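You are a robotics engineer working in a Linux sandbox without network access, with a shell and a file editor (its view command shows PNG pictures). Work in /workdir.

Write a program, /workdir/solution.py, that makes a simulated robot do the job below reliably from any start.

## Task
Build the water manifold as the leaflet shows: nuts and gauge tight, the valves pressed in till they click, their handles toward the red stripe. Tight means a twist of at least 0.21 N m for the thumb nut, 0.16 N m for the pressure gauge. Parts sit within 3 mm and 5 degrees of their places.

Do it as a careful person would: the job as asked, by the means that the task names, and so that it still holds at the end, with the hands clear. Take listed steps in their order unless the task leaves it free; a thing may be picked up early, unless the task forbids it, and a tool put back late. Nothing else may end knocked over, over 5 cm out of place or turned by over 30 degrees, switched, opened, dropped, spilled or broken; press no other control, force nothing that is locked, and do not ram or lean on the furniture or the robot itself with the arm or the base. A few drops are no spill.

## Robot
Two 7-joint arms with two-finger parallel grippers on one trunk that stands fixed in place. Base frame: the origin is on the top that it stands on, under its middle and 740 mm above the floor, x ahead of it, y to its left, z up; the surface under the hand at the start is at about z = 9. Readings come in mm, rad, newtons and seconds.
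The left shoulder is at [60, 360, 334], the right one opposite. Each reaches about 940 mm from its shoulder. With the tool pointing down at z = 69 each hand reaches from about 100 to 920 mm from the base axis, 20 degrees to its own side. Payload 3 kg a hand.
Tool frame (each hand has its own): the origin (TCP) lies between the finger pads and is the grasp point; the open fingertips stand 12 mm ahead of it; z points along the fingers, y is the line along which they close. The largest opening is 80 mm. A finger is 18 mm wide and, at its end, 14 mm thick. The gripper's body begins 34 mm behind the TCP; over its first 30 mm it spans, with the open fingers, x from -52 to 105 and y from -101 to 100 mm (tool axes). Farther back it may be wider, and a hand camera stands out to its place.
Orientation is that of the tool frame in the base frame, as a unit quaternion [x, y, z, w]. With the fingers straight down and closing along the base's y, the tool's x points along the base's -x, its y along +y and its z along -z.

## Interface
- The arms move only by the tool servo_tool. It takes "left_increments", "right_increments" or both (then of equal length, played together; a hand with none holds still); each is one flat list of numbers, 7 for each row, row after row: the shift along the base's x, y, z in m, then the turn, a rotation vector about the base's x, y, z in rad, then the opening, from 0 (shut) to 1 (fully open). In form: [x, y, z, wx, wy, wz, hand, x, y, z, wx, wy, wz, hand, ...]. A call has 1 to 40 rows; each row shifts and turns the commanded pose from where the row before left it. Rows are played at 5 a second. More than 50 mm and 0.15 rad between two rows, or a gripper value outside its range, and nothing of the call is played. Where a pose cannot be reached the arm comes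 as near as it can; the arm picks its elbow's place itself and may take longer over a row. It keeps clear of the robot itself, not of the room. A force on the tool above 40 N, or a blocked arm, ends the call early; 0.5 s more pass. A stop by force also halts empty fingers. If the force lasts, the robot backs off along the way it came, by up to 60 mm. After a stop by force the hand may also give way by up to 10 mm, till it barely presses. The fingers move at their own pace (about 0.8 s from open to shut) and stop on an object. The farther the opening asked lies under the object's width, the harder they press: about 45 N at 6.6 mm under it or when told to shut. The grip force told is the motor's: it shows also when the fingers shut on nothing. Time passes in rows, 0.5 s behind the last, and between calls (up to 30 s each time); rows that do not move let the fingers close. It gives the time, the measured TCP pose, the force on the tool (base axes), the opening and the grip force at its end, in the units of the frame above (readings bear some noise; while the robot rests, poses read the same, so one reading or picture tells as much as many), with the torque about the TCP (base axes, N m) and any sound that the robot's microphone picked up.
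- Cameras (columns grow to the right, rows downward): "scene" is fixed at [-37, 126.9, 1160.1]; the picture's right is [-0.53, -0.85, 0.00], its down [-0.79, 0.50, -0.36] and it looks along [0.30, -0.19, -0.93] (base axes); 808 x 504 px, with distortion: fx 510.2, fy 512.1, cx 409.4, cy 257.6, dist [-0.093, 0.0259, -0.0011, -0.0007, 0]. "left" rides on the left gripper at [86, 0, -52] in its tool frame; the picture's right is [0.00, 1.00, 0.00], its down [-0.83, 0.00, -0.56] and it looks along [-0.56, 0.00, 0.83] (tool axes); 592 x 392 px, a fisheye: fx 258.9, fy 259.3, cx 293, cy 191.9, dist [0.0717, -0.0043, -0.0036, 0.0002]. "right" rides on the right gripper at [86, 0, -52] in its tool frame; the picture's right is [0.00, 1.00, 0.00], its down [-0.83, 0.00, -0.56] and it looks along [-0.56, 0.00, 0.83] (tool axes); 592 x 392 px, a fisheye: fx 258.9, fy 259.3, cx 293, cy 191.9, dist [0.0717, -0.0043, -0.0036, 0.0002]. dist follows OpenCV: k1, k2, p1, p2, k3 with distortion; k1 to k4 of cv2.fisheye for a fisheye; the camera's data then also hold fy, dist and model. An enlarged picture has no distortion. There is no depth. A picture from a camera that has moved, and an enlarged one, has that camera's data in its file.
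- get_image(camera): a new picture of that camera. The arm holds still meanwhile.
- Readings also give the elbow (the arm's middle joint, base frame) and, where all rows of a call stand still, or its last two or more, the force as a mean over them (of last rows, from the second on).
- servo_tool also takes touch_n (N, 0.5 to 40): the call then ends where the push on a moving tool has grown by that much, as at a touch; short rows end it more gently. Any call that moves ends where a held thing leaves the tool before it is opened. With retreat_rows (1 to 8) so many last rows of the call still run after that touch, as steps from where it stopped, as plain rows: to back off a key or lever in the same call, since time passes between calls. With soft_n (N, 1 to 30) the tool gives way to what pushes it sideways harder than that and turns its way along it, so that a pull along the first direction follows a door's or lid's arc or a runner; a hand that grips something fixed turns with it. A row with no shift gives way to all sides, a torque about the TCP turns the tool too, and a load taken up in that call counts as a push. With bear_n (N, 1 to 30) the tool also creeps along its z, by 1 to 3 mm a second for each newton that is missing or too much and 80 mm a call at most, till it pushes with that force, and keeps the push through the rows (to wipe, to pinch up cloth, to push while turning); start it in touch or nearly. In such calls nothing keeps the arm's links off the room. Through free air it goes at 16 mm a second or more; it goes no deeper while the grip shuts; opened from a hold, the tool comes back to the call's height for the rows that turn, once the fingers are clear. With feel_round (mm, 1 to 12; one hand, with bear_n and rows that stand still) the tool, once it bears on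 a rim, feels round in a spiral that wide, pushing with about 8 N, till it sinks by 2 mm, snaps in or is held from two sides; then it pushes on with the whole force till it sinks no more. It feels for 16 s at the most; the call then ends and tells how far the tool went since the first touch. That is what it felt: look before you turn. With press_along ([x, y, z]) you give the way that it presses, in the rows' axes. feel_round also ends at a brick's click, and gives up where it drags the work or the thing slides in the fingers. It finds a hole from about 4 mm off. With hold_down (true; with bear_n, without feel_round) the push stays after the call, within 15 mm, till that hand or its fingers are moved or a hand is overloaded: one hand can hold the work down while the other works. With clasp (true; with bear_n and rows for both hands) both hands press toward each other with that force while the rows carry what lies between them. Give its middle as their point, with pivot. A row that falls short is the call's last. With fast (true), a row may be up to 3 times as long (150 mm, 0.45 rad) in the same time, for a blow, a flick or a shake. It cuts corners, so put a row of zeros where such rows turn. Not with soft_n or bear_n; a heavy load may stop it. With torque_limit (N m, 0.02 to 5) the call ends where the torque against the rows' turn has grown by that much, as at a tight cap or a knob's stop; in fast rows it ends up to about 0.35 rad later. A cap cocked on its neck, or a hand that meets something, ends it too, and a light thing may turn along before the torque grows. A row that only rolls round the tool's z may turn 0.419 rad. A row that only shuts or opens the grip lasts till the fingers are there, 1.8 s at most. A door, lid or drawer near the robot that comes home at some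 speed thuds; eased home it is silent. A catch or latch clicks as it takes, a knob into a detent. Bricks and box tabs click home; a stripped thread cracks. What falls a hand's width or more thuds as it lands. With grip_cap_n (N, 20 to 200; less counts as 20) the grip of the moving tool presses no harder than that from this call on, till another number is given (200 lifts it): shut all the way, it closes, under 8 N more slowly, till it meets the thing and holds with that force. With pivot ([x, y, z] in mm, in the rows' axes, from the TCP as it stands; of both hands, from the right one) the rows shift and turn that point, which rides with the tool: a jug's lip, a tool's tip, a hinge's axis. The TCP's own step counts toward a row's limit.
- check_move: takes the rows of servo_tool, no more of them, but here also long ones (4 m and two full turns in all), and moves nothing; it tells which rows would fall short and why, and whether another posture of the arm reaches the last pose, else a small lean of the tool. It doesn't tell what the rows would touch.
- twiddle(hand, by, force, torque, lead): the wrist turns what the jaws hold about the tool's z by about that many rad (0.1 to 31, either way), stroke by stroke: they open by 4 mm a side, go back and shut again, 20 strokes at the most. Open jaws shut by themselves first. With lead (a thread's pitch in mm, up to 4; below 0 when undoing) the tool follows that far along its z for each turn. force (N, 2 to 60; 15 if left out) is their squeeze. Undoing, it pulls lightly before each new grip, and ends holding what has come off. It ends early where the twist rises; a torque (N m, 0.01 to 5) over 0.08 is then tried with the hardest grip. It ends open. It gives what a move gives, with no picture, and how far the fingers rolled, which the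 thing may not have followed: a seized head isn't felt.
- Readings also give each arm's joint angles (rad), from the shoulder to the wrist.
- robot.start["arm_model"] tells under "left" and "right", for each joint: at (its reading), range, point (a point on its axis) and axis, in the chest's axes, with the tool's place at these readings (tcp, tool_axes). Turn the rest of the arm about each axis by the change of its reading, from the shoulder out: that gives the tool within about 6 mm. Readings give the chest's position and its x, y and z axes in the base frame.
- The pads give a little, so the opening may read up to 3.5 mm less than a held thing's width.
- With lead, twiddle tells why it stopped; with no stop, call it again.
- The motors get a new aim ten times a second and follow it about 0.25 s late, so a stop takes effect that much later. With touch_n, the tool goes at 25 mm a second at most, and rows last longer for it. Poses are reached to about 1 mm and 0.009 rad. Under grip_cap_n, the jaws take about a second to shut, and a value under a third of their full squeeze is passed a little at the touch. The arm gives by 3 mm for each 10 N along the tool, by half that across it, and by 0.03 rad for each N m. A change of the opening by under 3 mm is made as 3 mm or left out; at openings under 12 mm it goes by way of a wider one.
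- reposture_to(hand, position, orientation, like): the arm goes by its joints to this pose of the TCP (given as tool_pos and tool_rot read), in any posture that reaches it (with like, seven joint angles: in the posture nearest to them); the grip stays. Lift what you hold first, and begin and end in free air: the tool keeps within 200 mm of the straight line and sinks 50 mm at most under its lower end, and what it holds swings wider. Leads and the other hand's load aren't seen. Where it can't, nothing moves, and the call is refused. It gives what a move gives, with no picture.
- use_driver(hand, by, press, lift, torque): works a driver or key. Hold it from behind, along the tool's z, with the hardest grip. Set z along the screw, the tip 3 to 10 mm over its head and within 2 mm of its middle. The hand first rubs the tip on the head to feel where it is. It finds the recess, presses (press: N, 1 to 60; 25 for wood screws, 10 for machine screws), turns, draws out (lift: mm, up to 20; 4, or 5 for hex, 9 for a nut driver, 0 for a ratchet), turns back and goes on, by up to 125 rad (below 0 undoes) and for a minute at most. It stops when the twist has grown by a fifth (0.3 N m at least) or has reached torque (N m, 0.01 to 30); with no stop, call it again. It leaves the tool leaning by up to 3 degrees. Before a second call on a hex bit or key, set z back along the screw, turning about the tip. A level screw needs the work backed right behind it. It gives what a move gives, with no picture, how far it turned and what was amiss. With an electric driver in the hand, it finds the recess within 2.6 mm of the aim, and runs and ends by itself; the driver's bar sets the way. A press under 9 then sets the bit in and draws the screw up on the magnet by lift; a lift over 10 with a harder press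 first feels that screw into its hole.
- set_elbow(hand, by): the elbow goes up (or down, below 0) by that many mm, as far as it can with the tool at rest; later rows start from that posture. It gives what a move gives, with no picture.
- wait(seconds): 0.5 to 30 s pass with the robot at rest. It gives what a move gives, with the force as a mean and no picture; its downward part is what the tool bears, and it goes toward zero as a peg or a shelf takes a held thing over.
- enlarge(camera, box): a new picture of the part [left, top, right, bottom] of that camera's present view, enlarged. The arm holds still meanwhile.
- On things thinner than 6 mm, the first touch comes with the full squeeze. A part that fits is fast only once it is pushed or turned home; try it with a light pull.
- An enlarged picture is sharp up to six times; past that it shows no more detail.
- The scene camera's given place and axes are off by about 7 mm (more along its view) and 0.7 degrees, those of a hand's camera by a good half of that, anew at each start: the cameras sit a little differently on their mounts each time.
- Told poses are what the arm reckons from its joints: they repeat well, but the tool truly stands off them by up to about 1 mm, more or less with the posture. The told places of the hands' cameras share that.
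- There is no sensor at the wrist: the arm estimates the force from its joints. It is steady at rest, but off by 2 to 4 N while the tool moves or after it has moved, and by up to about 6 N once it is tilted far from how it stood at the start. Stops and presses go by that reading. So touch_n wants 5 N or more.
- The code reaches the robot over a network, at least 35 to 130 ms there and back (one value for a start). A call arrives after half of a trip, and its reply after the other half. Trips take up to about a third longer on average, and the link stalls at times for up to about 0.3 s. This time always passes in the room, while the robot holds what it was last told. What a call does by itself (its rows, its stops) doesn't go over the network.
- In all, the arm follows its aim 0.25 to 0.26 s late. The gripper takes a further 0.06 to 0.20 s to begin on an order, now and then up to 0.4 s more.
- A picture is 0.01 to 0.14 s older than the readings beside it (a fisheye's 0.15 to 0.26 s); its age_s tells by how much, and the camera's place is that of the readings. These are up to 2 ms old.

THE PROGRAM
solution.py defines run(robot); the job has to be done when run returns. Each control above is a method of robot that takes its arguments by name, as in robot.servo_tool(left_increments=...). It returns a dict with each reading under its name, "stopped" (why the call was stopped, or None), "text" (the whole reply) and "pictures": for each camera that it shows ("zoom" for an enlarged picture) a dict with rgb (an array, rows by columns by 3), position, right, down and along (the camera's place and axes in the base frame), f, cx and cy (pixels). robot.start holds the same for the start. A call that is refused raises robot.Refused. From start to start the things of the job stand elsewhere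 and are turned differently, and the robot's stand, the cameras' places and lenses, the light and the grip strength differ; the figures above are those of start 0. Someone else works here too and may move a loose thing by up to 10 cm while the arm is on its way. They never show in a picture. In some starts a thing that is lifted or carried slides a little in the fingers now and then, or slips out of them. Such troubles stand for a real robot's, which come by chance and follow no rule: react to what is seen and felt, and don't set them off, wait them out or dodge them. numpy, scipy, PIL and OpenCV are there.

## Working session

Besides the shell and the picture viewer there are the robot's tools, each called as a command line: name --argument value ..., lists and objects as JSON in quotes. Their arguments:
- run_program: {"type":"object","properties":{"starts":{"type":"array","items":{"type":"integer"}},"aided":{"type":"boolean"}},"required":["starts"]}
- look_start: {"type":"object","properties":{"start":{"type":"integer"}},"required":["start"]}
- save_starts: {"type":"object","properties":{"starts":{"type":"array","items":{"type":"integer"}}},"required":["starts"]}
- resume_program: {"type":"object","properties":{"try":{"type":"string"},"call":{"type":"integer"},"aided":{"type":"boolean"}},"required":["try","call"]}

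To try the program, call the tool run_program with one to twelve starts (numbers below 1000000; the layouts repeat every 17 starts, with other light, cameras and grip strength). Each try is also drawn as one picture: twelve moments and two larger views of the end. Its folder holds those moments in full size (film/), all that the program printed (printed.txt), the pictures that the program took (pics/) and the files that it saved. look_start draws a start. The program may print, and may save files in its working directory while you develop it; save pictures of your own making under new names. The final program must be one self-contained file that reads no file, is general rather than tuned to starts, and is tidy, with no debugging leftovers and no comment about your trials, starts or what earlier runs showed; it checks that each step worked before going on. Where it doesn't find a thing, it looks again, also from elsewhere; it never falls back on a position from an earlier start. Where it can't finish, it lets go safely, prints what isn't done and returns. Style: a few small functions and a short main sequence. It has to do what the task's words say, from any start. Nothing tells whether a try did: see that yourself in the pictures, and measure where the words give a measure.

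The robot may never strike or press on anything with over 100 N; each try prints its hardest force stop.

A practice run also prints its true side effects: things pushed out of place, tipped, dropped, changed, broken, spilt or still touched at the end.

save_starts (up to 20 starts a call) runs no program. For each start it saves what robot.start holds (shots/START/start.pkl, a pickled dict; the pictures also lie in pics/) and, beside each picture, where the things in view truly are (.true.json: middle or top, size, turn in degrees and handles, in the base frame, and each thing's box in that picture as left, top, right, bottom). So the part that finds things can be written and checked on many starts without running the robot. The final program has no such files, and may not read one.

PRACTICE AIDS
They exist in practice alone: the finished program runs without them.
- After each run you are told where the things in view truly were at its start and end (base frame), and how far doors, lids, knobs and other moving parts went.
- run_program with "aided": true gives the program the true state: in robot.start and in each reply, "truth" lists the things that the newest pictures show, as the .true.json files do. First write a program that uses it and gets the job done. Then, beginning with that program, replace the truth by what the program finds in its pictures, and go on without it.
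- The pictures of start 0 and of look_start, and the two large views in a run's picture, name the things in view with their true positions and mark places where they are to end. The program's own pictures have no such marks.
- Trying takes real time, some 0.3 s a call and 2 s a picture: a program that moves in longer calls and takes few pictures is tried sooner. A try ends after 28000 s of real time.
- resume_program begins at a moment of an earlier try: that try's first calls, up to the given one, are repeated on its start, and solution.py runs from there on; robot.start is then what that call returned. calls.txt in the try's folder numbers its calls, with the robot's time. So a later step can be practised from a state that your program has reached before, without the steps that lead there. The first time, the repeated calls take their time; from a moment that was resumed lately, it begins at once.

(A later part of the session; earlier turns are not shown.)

run_program --starts '[188,189,190,192,193,194,195,196,197,199,201,202]'

```text
start 188: the program ran to its end; ended at 1972 s after 751 calls; force stops 0; side effects: none; picture: runs/046_start188/film.png
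truly, at the start (base frame, mm): hot water manifold middle [360.0, 647.0, 23.0], turned 0.0 degrees; cold water manifold middle [318.0, 548.0, 23.0], turned 14.0 degrees; clamp strap middle [190.0, 751.0, 9.0], turned 112.0 degrees; clamp strap middle [545.0, 765.0, 9.0], turned 158.0 degrees; hot outlet valve middle [516.0, 363.0, 12.0], turned 178.0 degrees; hot outlet valve middle [621.0, -57.0, 12.0], turned 73.0 degrees; hot outlet valve middle [426.0, -238.0, 12.0], turned 82.0 degrees; cold outlet valve middle [103.0, -45.0, 12.0], turned -164.0 degrees; cold outlet valve middle [354.0, 100.0, 34.0], turned -97.0 degrees; cold outlet valve middle [501.0, 198.0, 12.0], turned 133.0 degrees; thumb nut middle [374.0, 2.0, 30.0], turned -113.0 degrees; thumb nut middle [421.0, -68.0, 30.0], turned -121.0 degrees; pressure gauge middle [555.0, -107.0, 21.0], turned 1.0 degrees; manifold leaflet middle [703.0, 399.0, 133.0], turned -90.0 degrees
truly, at the end (base frame, mm): hot water manifold middle [295.0, 323.0, 49.0], turned -90.0 degrees; cold water manifold middle [385.0, 323.0, 49.0], turned -90.0 degrees; clamp strap middle [340.0, 445.0, 55.0], turned 90.0 degrees; clamp strap middle [340.0, 175.0, 55.0], turned 90.0 degrees; hot outlet valve middle [289.0, 290.0, 91.0], turned -90.0 degrees; hot outlet valve middle [289.0, 346.0, 91.0], turned -90.0 degrees; hot outlet valve middle [289.0, 402.0, 91.0], turned -90.0 degrees; cold outlet valve middle [380.0, 290.0, 91.0], turned -90.0 degrees; cold outlet valve middle [379.0, 346.0, 90.0], turned -90.0 degrees; cold outlet valve middle [379.0, 402.0, 90.0], turned -90.0 degrees; thumb nut middle [340.0, 175.0, 73.0], turned -133.0 degrees; thumb nut middle [340.0, 445.0, 73.0], turned 106.0 degrees;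 pressure gauge middle [386.0, 227.0, 85.0], turned 116.0 degrees; manifold leaflet middle [703.0, 399.0, 133.0], turned -90.0 degrees
Trouble: the red valve has slipped out
The manifold is built.

start 189: the program ran to its end; ended at 2098 s after 765 calls; force stops 0; side effects: none; picture: runs/046_start189/film.png
truly, at the start (base frame, mm): hot water manifold middle [295.0, 292.0, 23.0], turned -179.0 degrees; cold water manifold middle [308.0, 216.0, 23.0], turned -1.0 degrees; clamp strap middle [332.0, 498.0, 9.0], turned 84.0 degrees; clamp strap middle [585.0, 356.0, 9.0], turned -110.0 degrees; hot outlet valve middle [501.0, -257.0, 12.0], turned -30.0 degrees; hot outlet valve middle [459.0, -166.0, 18.0], turned -101.0 degrees; hot outlet valve middle [506.0, -401.0, 12.0], turned -104.0 degrees; cold outlet valve middle [518.0, -563.0, 12.0], turned -132.0 degrees; cold outlet valve middle [405.0, -543.0, 12.0], turned -57.0 degrees; cold outlet valve middle [521.0, -328.0, 12.0], turned -26.0 degrees; thumb nut middle [397.0, -331.0, 30.0], turned -98.0 degrees; thumb nut middle [403.0, -397.0, 30.0], turned -78.0 degrees; manifold leaflet middle [658.0, -52.0, 133.0], turned -88.0 degrees
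truly, at the end (base frame, mm): hot water manifold middle [245.0, -27.0, 49.0], turned -90.0 degrees; cold water manifold middle [335.0, -28.0, 49.0], turned -90.0 degrees; clamp strap middle [290.0, 94.0, 55.0], turned 90.0 degrees; clamp strap middle [289.0, -175.0, 55.0], turned 90.0 degrees; hot outlet valve middle [239.0, 53.0, 91.0], turned -90.0 degrees; hot outlet valve middle [239.0, -59.0, 91.0], turned -90.0 degrees; hot outlet valve middle [239.0, -4.0, 91.0], turned -90.0 degrees; cold outlet valve middle [330.0, -61.0, 90.0], turned -90.0 degrees; cold outlet valve middle [330.0, 51.0, 90.0], turned -90.0 degrees; cold outlet valve middle [330.0, -5.0, 90.0], turned -90.0 degrees; thumb nut middle [290.0, -175.0, 73.0], turned -159.0 degrees; thumb nut middle [290.0, 95.0, 73.0], turned 28.0 degrees; pressure gauge middle [335.0, -124.0, 85.0], turned 10.0 degrees; manifold leaflet middle [658.0, -52.0, 133.0], turned -88.0 degrees
Trouble: the gauge has not caught its thread
Trouble: the gauge has slid in the fingers
The manifold is built.

start 190: the program ran to its end; ended at 1921 s after 709 calls; force stops 1, the hardest at 40 N; side effects: none; picture: runs/046_start190/film.png
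truly, at the start (base frame, mm): hot water manifold middle [417.0, 397.0, 23.0], turned -165.0 degrees; cold water manifold middle [323.0, 279.0, 23.0], turned 177.0 degrees; clamp strap middle [255.0, 550.0, 9.0], turned 170.0 degrees; clamp strap middle [477.0, 553.0, 9.0], turned 118.0 degrees; hot outlet valve middle [491.0, -141.0, 12.0], turned 100.0 degrees; hot outlet valve middle [505.0, -382.0, 12.0], turned -90.0 degrees; hot outlet valve middle [578.0, -222.0, 12.0], turned 135.0 degrees; cold outlet valve middle [219.0, -421.0, 12.0], turned 30.0 degrees; cold outlet valve middle [357.0, -145.0, 34.0], turned -127.0 degrees; thumb nut middle [412.0, -245.0, 30.0], turned -91.0 degrees; thumb nut middle [425.0, -297.0, 30.0], turned -80.0 degrees; pressure gauge middle [474.0, 3.0, 21.0], turned -158.0 degrees; manifold leaflet middle [656.0, 58.0, 133.0], turned -90.0 degrees
truly, at the end (base frame, mm): hot water manifold middle [245.0, 73.0, 49.0], turned -90.0 degrees; cold water manifold middle [335.0, 73.0, 49.0], turned -90.0 degrees; clamp strap middle [289.0, 195.0, 55.0], turned 91.0 degrees; clamp strap middle [291.0, -76.0, 55.0], turned -89.0 degrees; hot outlet valve middle [239.0, 152.0, 91.0], turned -90.0 degrees; hot outlet valve middle [239.0, 39.0, 91.0], turned -90.0 degrees; hot outlet valve middle [239.0, 96.0, 91.0], turned -90.0 degrees; cold outlet valve middle [329.0, 152.0, 90.0], turned -90.0 degrees; cold outlet valve middle [330.0, 40.0, 90.0], turned -90.0 degrees; cold outlet valve middle [329.0, 96.0, 91.0], turned -90.0 degrees; thumb nut middle [290.0, 195.0, 73.0], turned 117.0 degrees; thumb nut middle [290.0, -75.0, 73.0], turned -129.0 degrees; pressure gauge middle [335.0, -23.0, 85.0], turned 179.0 degrees
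The manifold is built.

start 192: the program ran to its end; ended at 2215 s after 805 calls; force stops 1, the hardest at 40 N; side effects: none; picture: runs/046_start192/film.png
truly, at the start (base frame, mm): hot water manifold middle [539.0, 334.0, 23.0], turned -13.0 degrees; cold water manifold middle [287.0, 56.0, 23.0], turned 0.0 degrees; clamp strap middle [300.0, 197.0, 9.0], turned -50.0 degrees; clamp strap middle [518.0, -35.0, 9.0], turned -128.0 degrees; hot outlet valve middle [519.0, -680.0, 12.0], turned -9.0 degrees; hot outlet valve middle [487.0, -312.0, 12.0], turned 41.0 degrees; hot outlet valve middle [551.0, -393.0, 12.0], turned -105.0 degrees; cold outlet valve middle [305.0, -717.0, 12.0], turned 156.0 degrees; cold outlet valve middle [202.0, -428.0, 12.0], turned 42.0 degrees; thumb nut middle [462.0, -456.0, 30.0], turned -74.0 degrees; thumb nut middle [468.0, -550.0, 30.0], turned -63.0 degrees; pressure gauge middle [521.0, -166.0, 21.0], turned 131.0 degrees; manifold leaflet middle [698.0, -263.0, 133.0], turned -92.0 degrees
truly, at the end (base frame, mm): hot water manifold middle [294.0, -177.0, 49.0], turned -90.0 degrees; cold water manifold middle [385.0, -178.0, 49.0], turned -90.0 degrees; clamp strap middle [340.0, -56.0, 55.0], turned -90.0 degrees; clamp strap middle [340.0, -326.0, 55.0], turned 90.0 degrees; hot outlet valve middle [289.0, -98.0, 91.0], turned -90.0 degrees; hot outlet valve middle [289.0, -154.0, 91.0], turned -89.0 degrees; hot outlet valve middle [289.0, -211.0, 91.0], turned -90.0 degrees; cold outlet valve middle [380.0, -99.0, 90.0], turned -90.0 degrees; cold outlet valve middle [380.0, -155.0, 91.0], turned -90.0 degrees; cold outlet valve middle [380.0, -211.0, 91.0], turned -91.0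 degrees; thumb nut middle [340.0, -325.0, 73.0], turned 97.0 degrees; thumb nut middle [340.0, -55.0, 73.0], turned -21.0 degrees; pressure gauge middle [385.0, -274.0, 85.0], turned -27.0 degrees; manifold leaflet middle [698.0, -263.0, 133.0], turned -92.0 degrees
Trouble: the gauge seems to have been moved
Trouble: the blue valve did not sit in its place
Trouble: the blue valve lay in a tight spot
Trouble: the red valve did not sit in its place
The manifold is built.

start 193: the program ran to its end; ended at 1832 s after 709 calls; force stops 0; side effects: none; picture: runs/046_start193/film.png
truly, at the start (base frame, mm): hot water manifold middle [424.0, 422.0, 23.0], turned 3.0 degrees; cold water manifold middle [394.0, 351.0, 23.0], turned 3.0 degrees; clamp strap middle [328.0, 628.0, 9.0], turned 142.0 degrees; clamp strap middle [685.0, 505.0, 9.0], turned 74.0 degrees; hot outlet valve middle [469.0, -38.0, 12.0], turned -106.0 degrees; hot outlet valve middle [605.0, -248.0, 12.0], turned -144.0 degrees; hot outlet valve middle [225.0, -233.0, 12.0], turned 64.0 degrees; cold outlet valve middle [197.0, 101.0, 12.0], turned 61.0 degrees; cold outlet valve middle [549.0, -24.0, 12.0], turned -52.0 degrees; cold outlet valve middle [537.0, 111.0, 12.0], turned -63.0 degrees; thumb nut middle [462.0, -215.0, 30.0], turned -106.0 degrees; thumb nut middle [464.0, -294.0, 30.0], turned -103.0 degrees; pressure gauge middle [517.0, -371.0, 21.0], turned 69.0 degrees; manifold leaflet middle [708.0, 105.0, 133.0], turned -90.0 degrees
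truly, at the end (base frame, mm): hot water manifold middle [295.0, 123.0, 49.0], turned -90.0 degrees; cold water manifold middle [385.0, 124.0, 49.0], turned -90.0 degrees; clamp strap middle [340.0, 245.0, 55.0], turned 90.0 degrees; clamp strap middle [340.0, -24.0, 55.0], turned -90.0 degrees; hot outlet valve middle [289.0, 90.0, 91.0], turned -90.0 degrees; hot outlet valve middle [289.0, 203.0, 91.0], turned -90.0 degrees; hot outlet valve middle [289.0, 147.0, 91.0], turned -91.0 degrees; cold outlet valve middle [379.0, 203.0, 91.0], turned -90.0 degrees; cold outlet valve middle [379.0, 147.0, 90.0], turned -90.0 degrees; cold outlet valve middle [379.0, 91.0, 90.0], turned -90.0 degrees; thumb nut middle [340.0, 245.0, 73.0], turned -78.0 degrees; thumb nut middle [340.0, -25.0, 73.0], turned -165.0 degrees; pressure gauge middle [385.0, 28.0, 85.0], turned 68.0 degrees
The manifold is built.

start 194: the program ran to its end; ended at 2002 s after 755 calls; force stops 0; side effects: none; picture: runs/046_start194/film.png
truly, at the start (base frame, mm): hot water manifold middle [382.0, 345.0, 23.0], turned 0.0 degrees; cold water manifold middle [409.0, 262.0, 23.0], turned -4.0 degrees; clamp strap middle [126.0, 499.0, 9.0], turned 89.0 degrees; clamp strap middle [422.0, 490.0, 9.0], turned 153.0 degrees; hot outlet valve middle [674.0, -268.0, 12.0], turned 52.0 degrees; hot outlet valve middle [512.0, -58.0, 12.0], turned -122.0 degrees; hot outlet valve middle [108.0, -65.0, 12.0], turned -52.0 degrees; cold outlet valve middle [223.0, -291.0, 12.0], turned -170.0 degrees; cold outlet valve middle [346.0, -527.0, 12.0], turned 83.0 degrees; cold outlet valve middle [535.0, -182.0, 12.0], turned -18.0 degrees; thumb nut middle [408.0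, -380.0, 30.0], turned -120.0 degrees; thumb nut middle [473.0, -334.0, 30.0], turned -84.0 degrees; pressure gauge middle [225.0, -52.0, 21.0], turned -162.0 degrees; manifold leaflet middle [713.0, 10.0, 133.0], turned -91.0 degrees
truly, at the end (base frame, mm): hot water manifold middle [295.0, 23.0, 49.0], turned -90.0 degrees; cold water manifold middle [385.0, 22.0, 49.0], turned -90.0 degrees; clamp strap middle [341.0, -126.0, 55.0], turned 90.0 degrees; clamp strap middle [341.0, 145.0, 55.0], turned 90.0 degrees; hot outlet valve middle [289.0, 102.0, 91.0], turned -90.0 degrees; hot outlet valve middle [289.0, 46.0, 91.0], turned -90.0 degrees; hot outlet valve middle [290.0, -10.0, 91.0], turned -90.0 degrees; cold outlet valve middle [379.0, 45.0, 90.0], turned -90.0 degrees; cold outlet valve middle [379.0, 101.0, 90.0], turned -90.0 degrees; cold outlet valve middle [380.0, -11.0, 90.0], turned -90.0 degrees; thumb nut middle [340.0, -125.0, 73.0], turned -120.0 degrees; thumb nut middle [340.0, 145.0, 73.0], turned -44.0 degrees; pressure gauge middle [385.0, -74.0, 85.0], turned -136.0 degrees
Trouble: the blue valve was not where the fingers went
The manifold is built.

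start 195: the program ran to its end; ended at 2247 s after 895 calls; force stops 0; side effects: none; picture: runs/046_start195/film.png
truly, at the start (base frame, mm): hot water manifold middle [553.0, 268.0, 23.0], turned -8.0 degrees; cold water manifold middle [383.0, 165.0, 23.0], turned 3.0 degrees; clamp strap middle [211.0, 329.0, 9.0], turned -56.0 degrees; clamp strap middle [466.0, 397.0, 9.0], turned 100.0 degrees; hot outlet valve middle [503.0, -253.0, 12.0], turned -13.0 degrees; hot outlet valve middle [162.0, -431.0, 12.0], turned -96.0 degrees; hot outlet valve middle [234.0, -316.0, 12.0], turned 52.0 degrees; cold outlet valve middle [235.0, -608.0, 12.0], turned 156.0 degrees; cold outlet valve middle [619.0, -502.0, 12.0], turned 67.0 degrees; cold outlet valve middle [119.0, -174.0, 12.0], turned -87.0 degrees; thumb nut middle [404.0, -422.0, 30.0], turned -100.0 degrees; thumb nut middle [469.0, -403.0, 30.0], turned -109.0 degrees; pressure gauge middle [157.0, -132.0, 21.0], turned -34.0 degrees; manifold leaflet middle [661.0, -108.0, 133.0], turned -79.0 degrees
truly, at the end (base frame, mm): hot water manifold middle [295.0, -78.0, 49.0], turned -90.0 degrees; cold water manifold middle [385.0, -78.0, 49.0], turned -90.0 degrees; clamp strap middle [341.0, 45.0, 55.0], turned -90.0 degrees; clamp strap middle [341.0, -226.0, 55.0], turned -90.0 degrees; hot outlet valve middle [289.0, 2.0, 91.0], turned -90.0 degrees; hot outlet valve middle [289.0, -54.0, 91.0], turned -90.0 degrees; hot outlet valve middle [290.0, -111.0, 91.0], turned -90.0 degrees; cold outlet valve middle [380.0, 1.0, 90.0], turned -90.0 degrees; cold outlet valve middle [380.0, -55.0, 90.0], turned -90.0 degrees; cold outlet valve middle [380.0, -111.0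, 91.0], turned -90.0 degrees; thumb nut middle [340.0, 45.0, 73.0], turned -50.0 degrees; thumb nut middle [340.0, -225.0, 73.0], turned -20.0 degrees; pressure gauge middle [385.0, -174.0, 85.0], turned 151.0 degrees; manifold leaflet middle [661.0, -108.0, 133.0], turned -79.0 degrees
Trouble: the blue bar has slipped out
Trouble: the gauge has slipped out
The manifold is built.

start 196: the program ran to its end; ended at 2122 s after 803 calls; force stops 0; side effects: none; picture: runs/046_start196/film.png
truly, at the start (base frame, mm): hot water manifold middle [245.0, 680.0, 23.0], turned -6.0 degrees; cold water manifold middle [366.0, 575.0, 23.0], turned -3.0 degrees; clamp strap middle [513.0, 759.0, 9.0], turned -23.0 degrees; clamp strap middle [488.0, 343.0, 9.0], turned -168.0 degrees; hot outlet valve middle [583.0, -71.0, 12.0], turned -4.0 degrees; hot outlet valve middle [517.0, 173.0, 12.0], turned 166.0 degrees; cold outlet valve middle [114.0, 39.0, 12.0], turned -84.0 degrees; cold outlet valve middle [527.0, -198.0, 12.0], turned -63.0 degrees; cold outlet valve middle [185.0, -9.0, 12.0], turned 71.0 degrees; thumb nut middle [469.0, 9.0, 30.0], turned -91.0 degrees; thumb nut middle [382.0, -93.0, 30.0], turned -110.0 degrees; pressure gauge middle [229.0, 92.0, 21.0], turned 45.0 degrees; manifold leaflet middle [689.0, 304.0, 133.0], turned -88.0 degrees
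truly, at the end (base frame, mm): hot water manifold middle [295.0, 323.0, 49.0], turned -90.0 degrees; cold water manifold middle [385.0, 322.0, 49.0], turned -90.0 degrees; clamp strap middle [339.0, 174.0, 55.0], turned -90.0 degrees; clamp strap middle [341.0, 445.0, 55.0], turned 90.0 degrees; hot outlet valve middle [289.0, 403.0, 91.0], turned -90.0 degrees; hot outlet valve middle [289.0, 347.0, 91.0], turned -91.0 degrees; hot outlet valve middle [289.0, 291.0, 91.0], turned -90.0 degrees; cold outlet valve middle [380.0, 345.0, 91.0], turned -90.0 degrees; cold outlet valve middle [380.0, 290.0, 91.0], turned -90.0 degrees; cold outlet valve middle [380.0, 402.0, 91.0], turned -90.0 degrees; thumb nut middle [340.0, 445.0, 73.0], turned 154.0 degrees; thumb nut middle [340.0, 175.0, 73.0], turned -112.0 degrees; pressure gauge middle [385.0, 226.0, 85.0], turned -1.0 degrees; manifold leaflet middle [689.0, 304.0, 133.0], turned -88.0 degrees
Trouble: the blue bar has slipped out
Trouble: the strap seems to have been moved
Trouble: the gauge seems to have been moved
The manifold is built.

start 197: the program ran to its end; ended at 2014 s after 725 calls; force stops 0; side effects: none; picture: runs/046_start197/film.png
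truly, at the start (base frame, mm): hot water manifold middle [439.0, 570.0, 23.0], turned 2.0 degrees; cold water manifold middle [377.0, 449.0, 23.0], turned -14.0 degrees; clamp strap middle [479.0, 692.0, 9.0], turned 112.0 degrees; clamp strap middle [132.0, 692.0, 9.0], turned 84.0 degrees; hot outlet valve middle [163.0, 37.0, 12.0], turned -37.0 degrees; hot outlet valve middle [158.0, -88.0, 12.0], turned 49.0 degrees; hot outlet valve middle [208.0, -274.0, 12.0], turned -72.0 degrees; cold outlet valve middle [512.0, 37.0, 12.0], turned 49.0 degrees; cold outlet valve middle [651.0, -123.0, 12.0], turned -66.0 degrees; cold outlet valve middle [251.0, -91.0, 12.0], turned 61.0 degrees; thumb nut middle [462.0, -149.0, 30.0], turned -89.0 degrees; thumb nut middle [413.0, -196.0, 30.0], turned -84.0 degrees; pressure gauge middle [525.0, -263.0, 21.0], turned 18.0 degrees; manifold leaflet middle [682.0, 236.0, 133.0], turned -94.0 degrees
truly, at the end (base frame, mm): hot water manifold middle [295.0, 222.0, 49.0], turned -90.0 degrees; cold water manifold middle [385.0, 223.0, 49.0], turned -90.0 degrees; clamp strap middle [339.0, 344.0, 55.0], turned 90.0 degrees; clamp strap middle [340.0, 74.0, 55.0], turned 90.0 degrees; hot outlet valve middle [289.0, 189.0, 91.0], turned -89.0 degrees; hot outlet valve middle [289.0, 245.0, 91.0], turned -90.0 degrees; hot outlet valve middle [289.0, 301.0, 91.0], turned -90.0 degrees; cold outlet valve middle [379.0, 302.0, 91.0], turned -90.0 degrees; cold outlet valve middle [379.0, 246.0, 91.0], turned -90.0 degrees; cold outlet valve middle [379.0, 190.0, 91.0], turned -90.0 degrees; thumb nut middle [340.0, 75.0, 73.0], turned -139.0 degrees; thumb nut middle [340.0, 345.0, 73.0], turned -77.0 degrees; pressure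 gauge middle [385.0, 127.0, 85.0], turned 16.0 degrees
The manifold is built.

start 199: the program ran to its end; ended at 1864 s after 718 calls; force stops 0; side effects: none; picture: runs/046_start199/film.png
truly, at the start (base frame, mm): hot water manifold middle [491.0, 660.0, 23.0], turned 6.0 degrees; cold water manifold middle [269.0, 542.0, 23.0], turned 16.0 degrees; clamp strap middle [284.0, 852.0, 9.0], turned 111.0 degrees; clamp strap middle [497.0, 772.0, 9.0], turned -68.0 degrees; hot outlet valve middle [554.0, 186.0, 12.0], turned 171.0 degrees; hot outlet valve middle [598.0, -114.0, 12.0], turned 156.0 degrees; hot outlet valve middle [573.0, -12.0, 12.0], turned -143.0 degrees; cold outlet valve middle [102.0, 79.0, 12.0], turned -168.0 degrees; cold outlet valve middle [345.0, 95.0, 34.0], turned 43.0 degrees; thumb nut middle [473.0, 10.0, 30.0], turned -56.0 degrees; thumb nut middle [463.0, -95.0, 30.0], turned -99.0 degrees; pressure gauge middle [260.0, 37.0, 21.0], turned 57.0 degrees; manifold leaflet middle [694.0, 287.0, 133.0], turned -89.0 degrees
truly, at the end (base frame, mm): hot water manifold middle [295.0, 323.0, 49.0], turned -90.0 degrees; cold water manifold middle [386.0, 323.0, 49.0], turned -90.0 degrees; clamp strap middle [341.0, 445.0, 55.0], turned 90.0 degrees; clamp strap middle [340.0, 174.0, 55.0], turned -90.0 degrees; hot outlet valve middle [290.0, 347.0, 91.0], turned -90.0 degrees; hot outlet valve middle [290.0, 291.0, 91.0], turned -90.0 degrees; hot outlet valve middle [290.0, 403.0, 91.0], turned -90.0 degrees; cold outlet valve middle [380.0, 402.0, 90.0], turned -90.0 degrees; cold outlet valve middle [380.0, 346.0, 90.0], turned -90.0 degrees; cold outlet valve middle [380.0, 290.0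, 91.0], turned -90.0 degrees; thumb nut middle [340.0, 175.0, 73.0], turned -63.0 degrees; thumb nut middle [340.0, 445.0, 73.0], turned 151.0 degrees; pressure gauge middle [385.0, 227.0, 85.0], turned 151.0 degrees
The manifold is built.

start 201: the program ran to its end; ended at 2051 s after 800 calls; force stops 0; side effects: none; picture: runs/046_start201/film.png
truly, at the start (base frame, mm): hot water manifold middle [518.0, 50.0, 23.0], turned -84.0 degrees; cold water manifold middle [231.0, 171.0, 23.0], turned 3.0 degrees; clamp strap middle [515.0, 280.0, 9.0], turned 89.0 degrees; clamp strap middle [327.0, 380.0, 9.0], turned -139.0 degrees; hot outlet valve middle [418.0, -585.0, 12.0], turned -35.0 degrees; hot outlet valve middle [220.0, -521.0, 12.0], turned 41.0 degrees; hot outlet valve middle [546.0, -201.0, 12.0], turned 95.0 degrees; cold outlet valve middle [656.0, -515.0, 12.0], turned 39.0 degrees; cold outlet valve middle [597.0, -350.0, 12.0], turned -98.0 degrees; cold outlet valve middle [468.0, -216.0, 12.0], turned 108.0 degrees; thumb nut middle [403.0, -369.0, 30.0], turned -73.0 degrees; thumb nut middle [470.0, -418.0, 30.0], turned -75.0 degrees; pressure gauge middle [256.0, -362.0, 21.0], turned -81.0 degrees; manifold leaflet middle [701.0, -68.0, 133.0], turned -86.0 degrees
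truly, at the end (base frame, mm): hot water manifold middle [295.0, -77.0, 49.0], turned -90.0 degrees; cold water manifold middle [385.0, -78.0, 49.0], turned -90.0 degrees; clamp strap middle [340.0, -226.0, 55.0], turned -90.0 degrees; clamp strap middle [339.0, 45.0, 55.0], turned -90.0 degrees; hot outlet valve middle [289.0, 2.0, 91.0], turned -90.0 degrees; hot outlet valve middle [289.0, -110.0, 91.0], turned -90.0 degrees; hot outlet valve middle [289.0, -54.0, 91.0], turned -90.0 degrees; cold outlet valve middle [380.0, -55.0, 90.0], turned -90.0 degrees; cold outlet valve middle [380.0, -111.0, 90.0], turned -90.0 degrees; cold outlet valve middle [379.0, 1.0, 91.0], turned -90.0 degrees; thumb nut middle [340.0, -225.0, 73.0], turned 44.0 degrees; thumb nut middle [340.0, 45.0, 73.0], turned -72.0 degrees; pressure gauge middle [385.0, -174.0, 85.0], turned -84.0 degrees; manifold leaflet middle [701.0, -68.0, 133.0], turned -86.0 degrees
Trouble: the blue valve has slipped out
Trouble: the red valve seems to have been moved
The manifold is built.

start 202: the program ran to its end; ended at 2018 s after 763 calls; force stops 0; side effects: none; picture: runs/046_start202/film.png
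truly, at the start (base frame, mm): hot water manifold middle [307.0, 276.0, 23.0], turned 9.0 degrees; cold water manifold middle [341.0, 161.0, 23.0], turned -1.0 degrees; clamp strap middle [390.0, 413.0, 9.0], turned -134.0 degrees; clamp strap middle [633.0, 314.0, 9.0], turned 15.0 degrees; hot outlet valve middle [508.0, -149.0, 12.0], turned -63.0 degrees; hot outlet valve middle [442.0, -291.0, 34.0], turned 111.0 degrees; hot outlet valve middle [472.0, -635.0, 12.0], turned 50.0 degrees; cold outlet valve middle [583.0, -383.0, 12.0], turned 40.0 degrees; cold outlet valve middle [167.0, -574.0, 12.0], turned 147.0 degrees; cold outlet valve middle [351.0, -595.0, 12.0], turned -30.0 degrees; thumb nut middle [455.0, -437.0, 30.0], turned -100.0 degrees; thumb nut middle [373.0, -491.0, 30.0], turned -82.0 degrees; pressure gauge middle [340.0, -296.0, 21.0], turned -54.0 degrees; manifold leaflet middle [687.0, -71.0, 133.0], turned -94.0 degrees
truly, at the end (base frame, mm): hot water manifold middle [294.0, -77.0, 49.0], turned -90.0 degrees; cold water manifold middle [386.0, -77.0, 49.0], turned -90.0 degrees; clamp strap middle [340.0, 45.0, 55.0], turned -89.0 degrees; clamp strap middle [340.0, -224.0, 55.0], turned -90.0 degrees; hot outlet valve middle [289.0, -54.0, 91.0], turned -90.0 degrees; hot outlet valve middle [289.0, -110.0, 91.0], turned -90.0 degrees; hot outlet valve middle [289.0, 2.0, 91.0], turned -90.0 degrees; cold outlet valve middle [380.0, -54.0, 91.0], turned -90.0 degrees; cold outlet valve middle [380.0, -110.0, 90.0], turned -90.0 degrees; cold outlet valve middle [380.0, 2.0, 90.0], turned -90.0 degrees; thumb nut middle [340.0, 45.0, 73.0], turned -86.0 degrees; thumb nut middle [340.0, -225.0, 73.0], turned 113.0 degrees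; pressure gauge middle [386.0, -173.0, 85.0], turned -101.0 degrees; manifold leaflet middle [687.0, -71.0, 133.0], turned -94.0 degrees
Trouble: the blue bar has slipped out
Trouble: the blue valve has slipped out
Trouble: the red valve did not sit in its place
Trouble: the red valve did not sit in its place
The manifold is built.
```

```bash
cd /workdir && cmp solution.py runs/046_start202/solution.py && echo "same file as run 046" && cp solution.py bak/solution_046.py; grep -nE "\b(note|truth|pickle|open)\(" solution.py; python3 - <<'E'
import glob,cv2,numpy as np
ims=[]
for d in sorted(glob.glob('runs/046_*')):
    f=sorted(glob.glob(d+'/pics/*.png'),key=lambda p:int(p.split('/')[-1].split('_')[0]))[-1]
    im=cv2.resize(cv2.imread(f),(592,392)); cv2.putText(im,d[-3:],(60,25),0,.7,(0,255,0),2); ims.append(im)
cv2.imwrite('ends046.png',np.vstack([np.hstack(ims[k:k+3]) for k in range(0,12,3)]))
E
cat runs/046_*/printed.txt | sed -E 's/the (red |blue )?(valve|bar|gauge|strap|nut) //' | sort | uniq -c; grep -l "slipped out" runs/046_*/printed.txt | wc -l
```

```text
same file as run 046
     12 The manifold is built.
      4 Trouble: did not sit in its place
      1 Trouble: has not caught its thread
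      1 Trouble: has slid in the fingers
      7 Trouble: has slipped out
      1 Trouble: lay in a tight spot
      4 Trouble: seems to have been moved
      1 Trouble: was not where the fingers went
5
```

View /workdir/ends046.png

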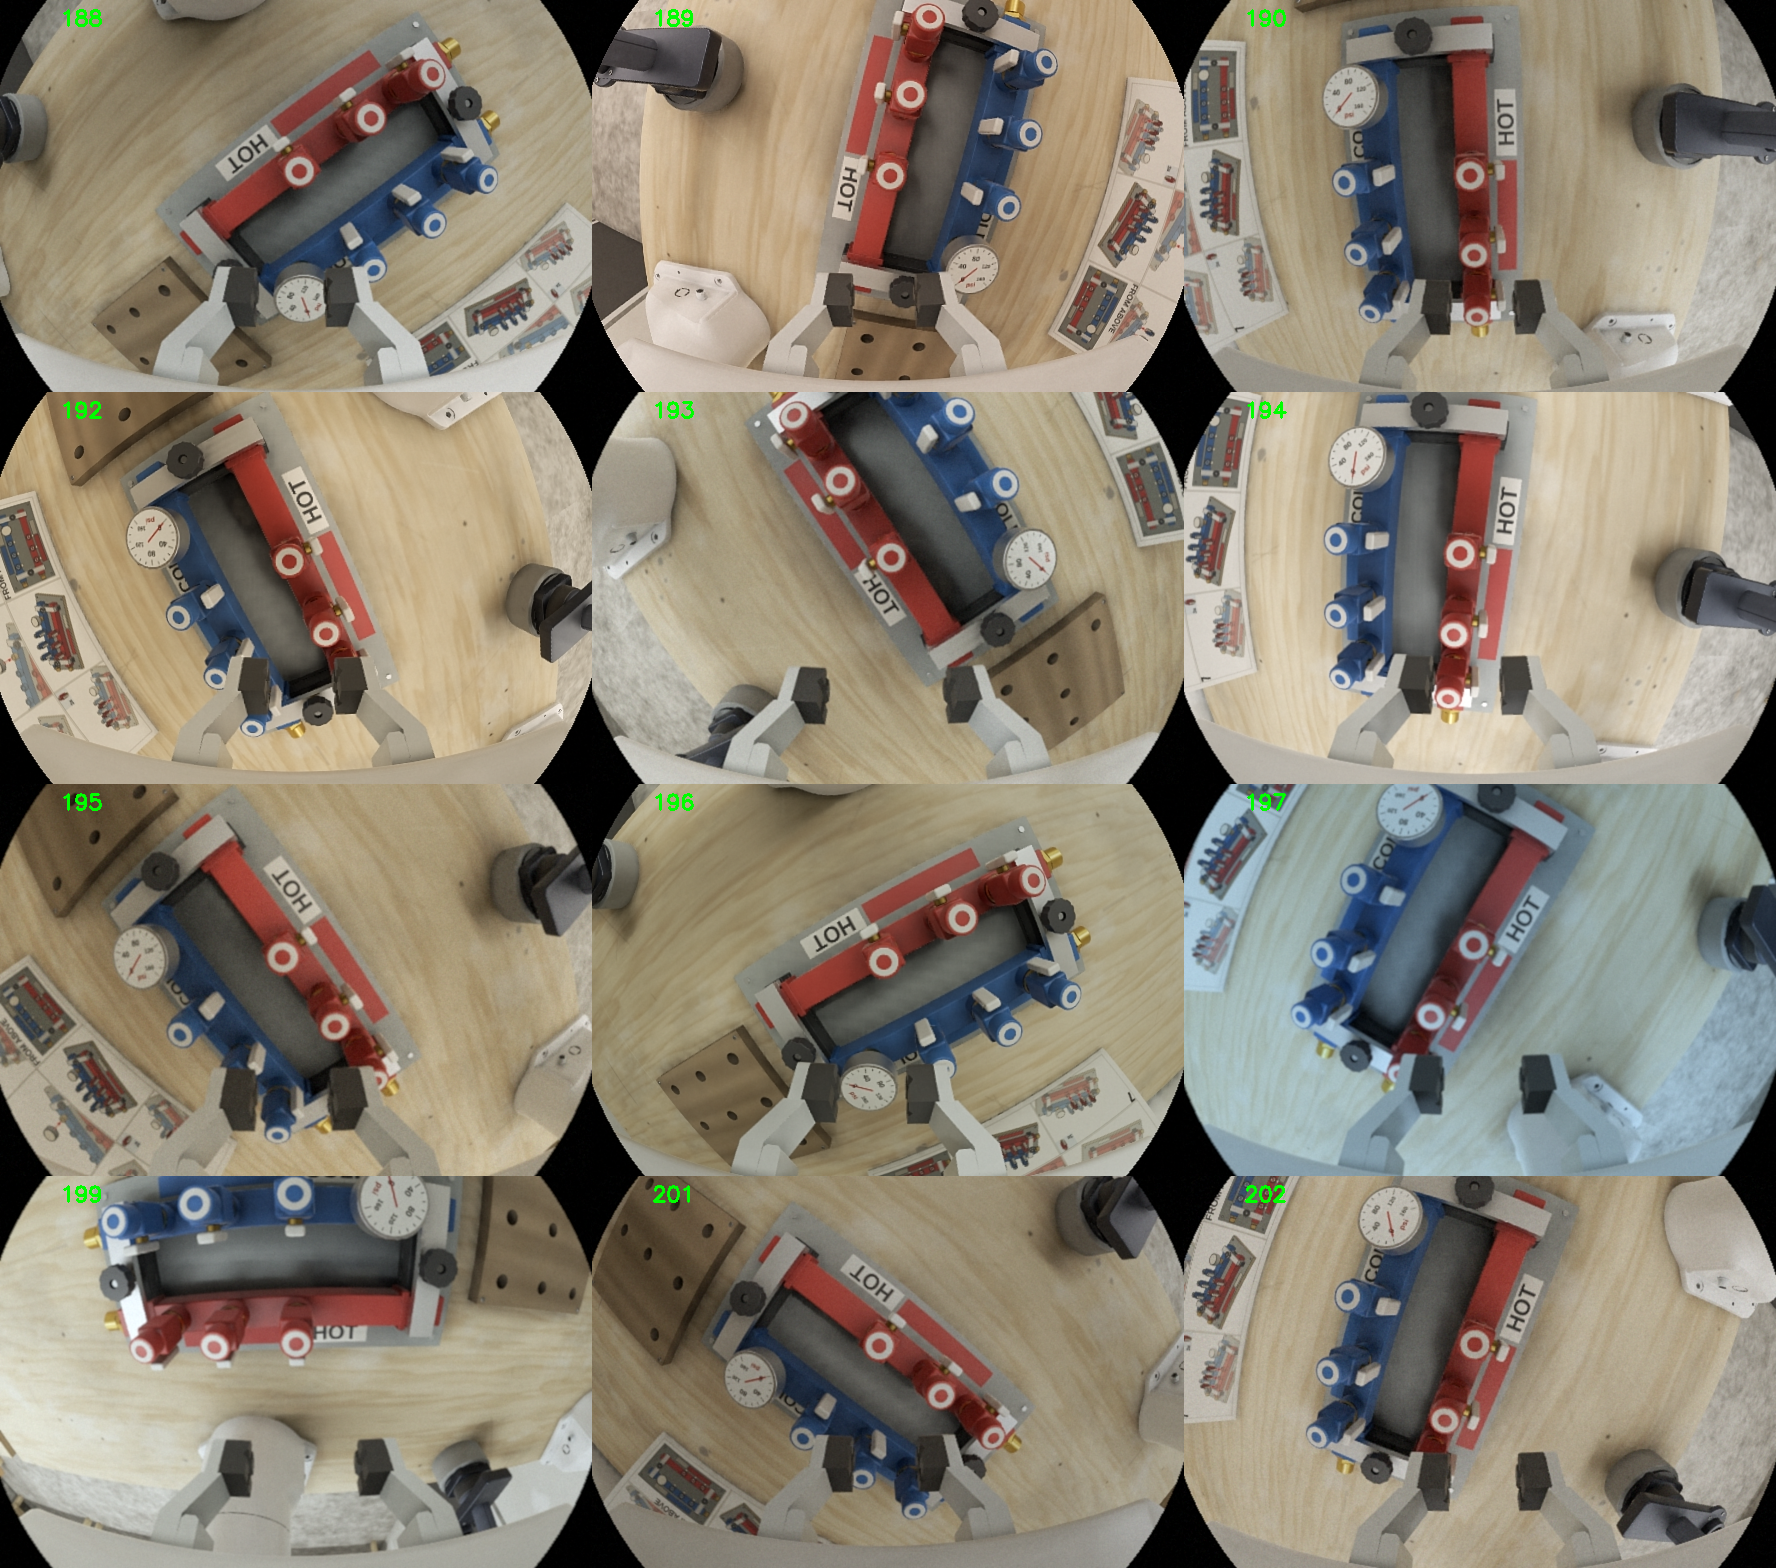

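```bash
cd /workdir && cmp solution.py bak/solution_046.py && echo identical && python3 -m py_compile solution.py && echo compiles && wc -l solution.py && grep -nE "open\(|imread|imwrite|np\.load|pickle|truth" solution.py | head
```

```text
identical
compiles
1690 solution.py
```

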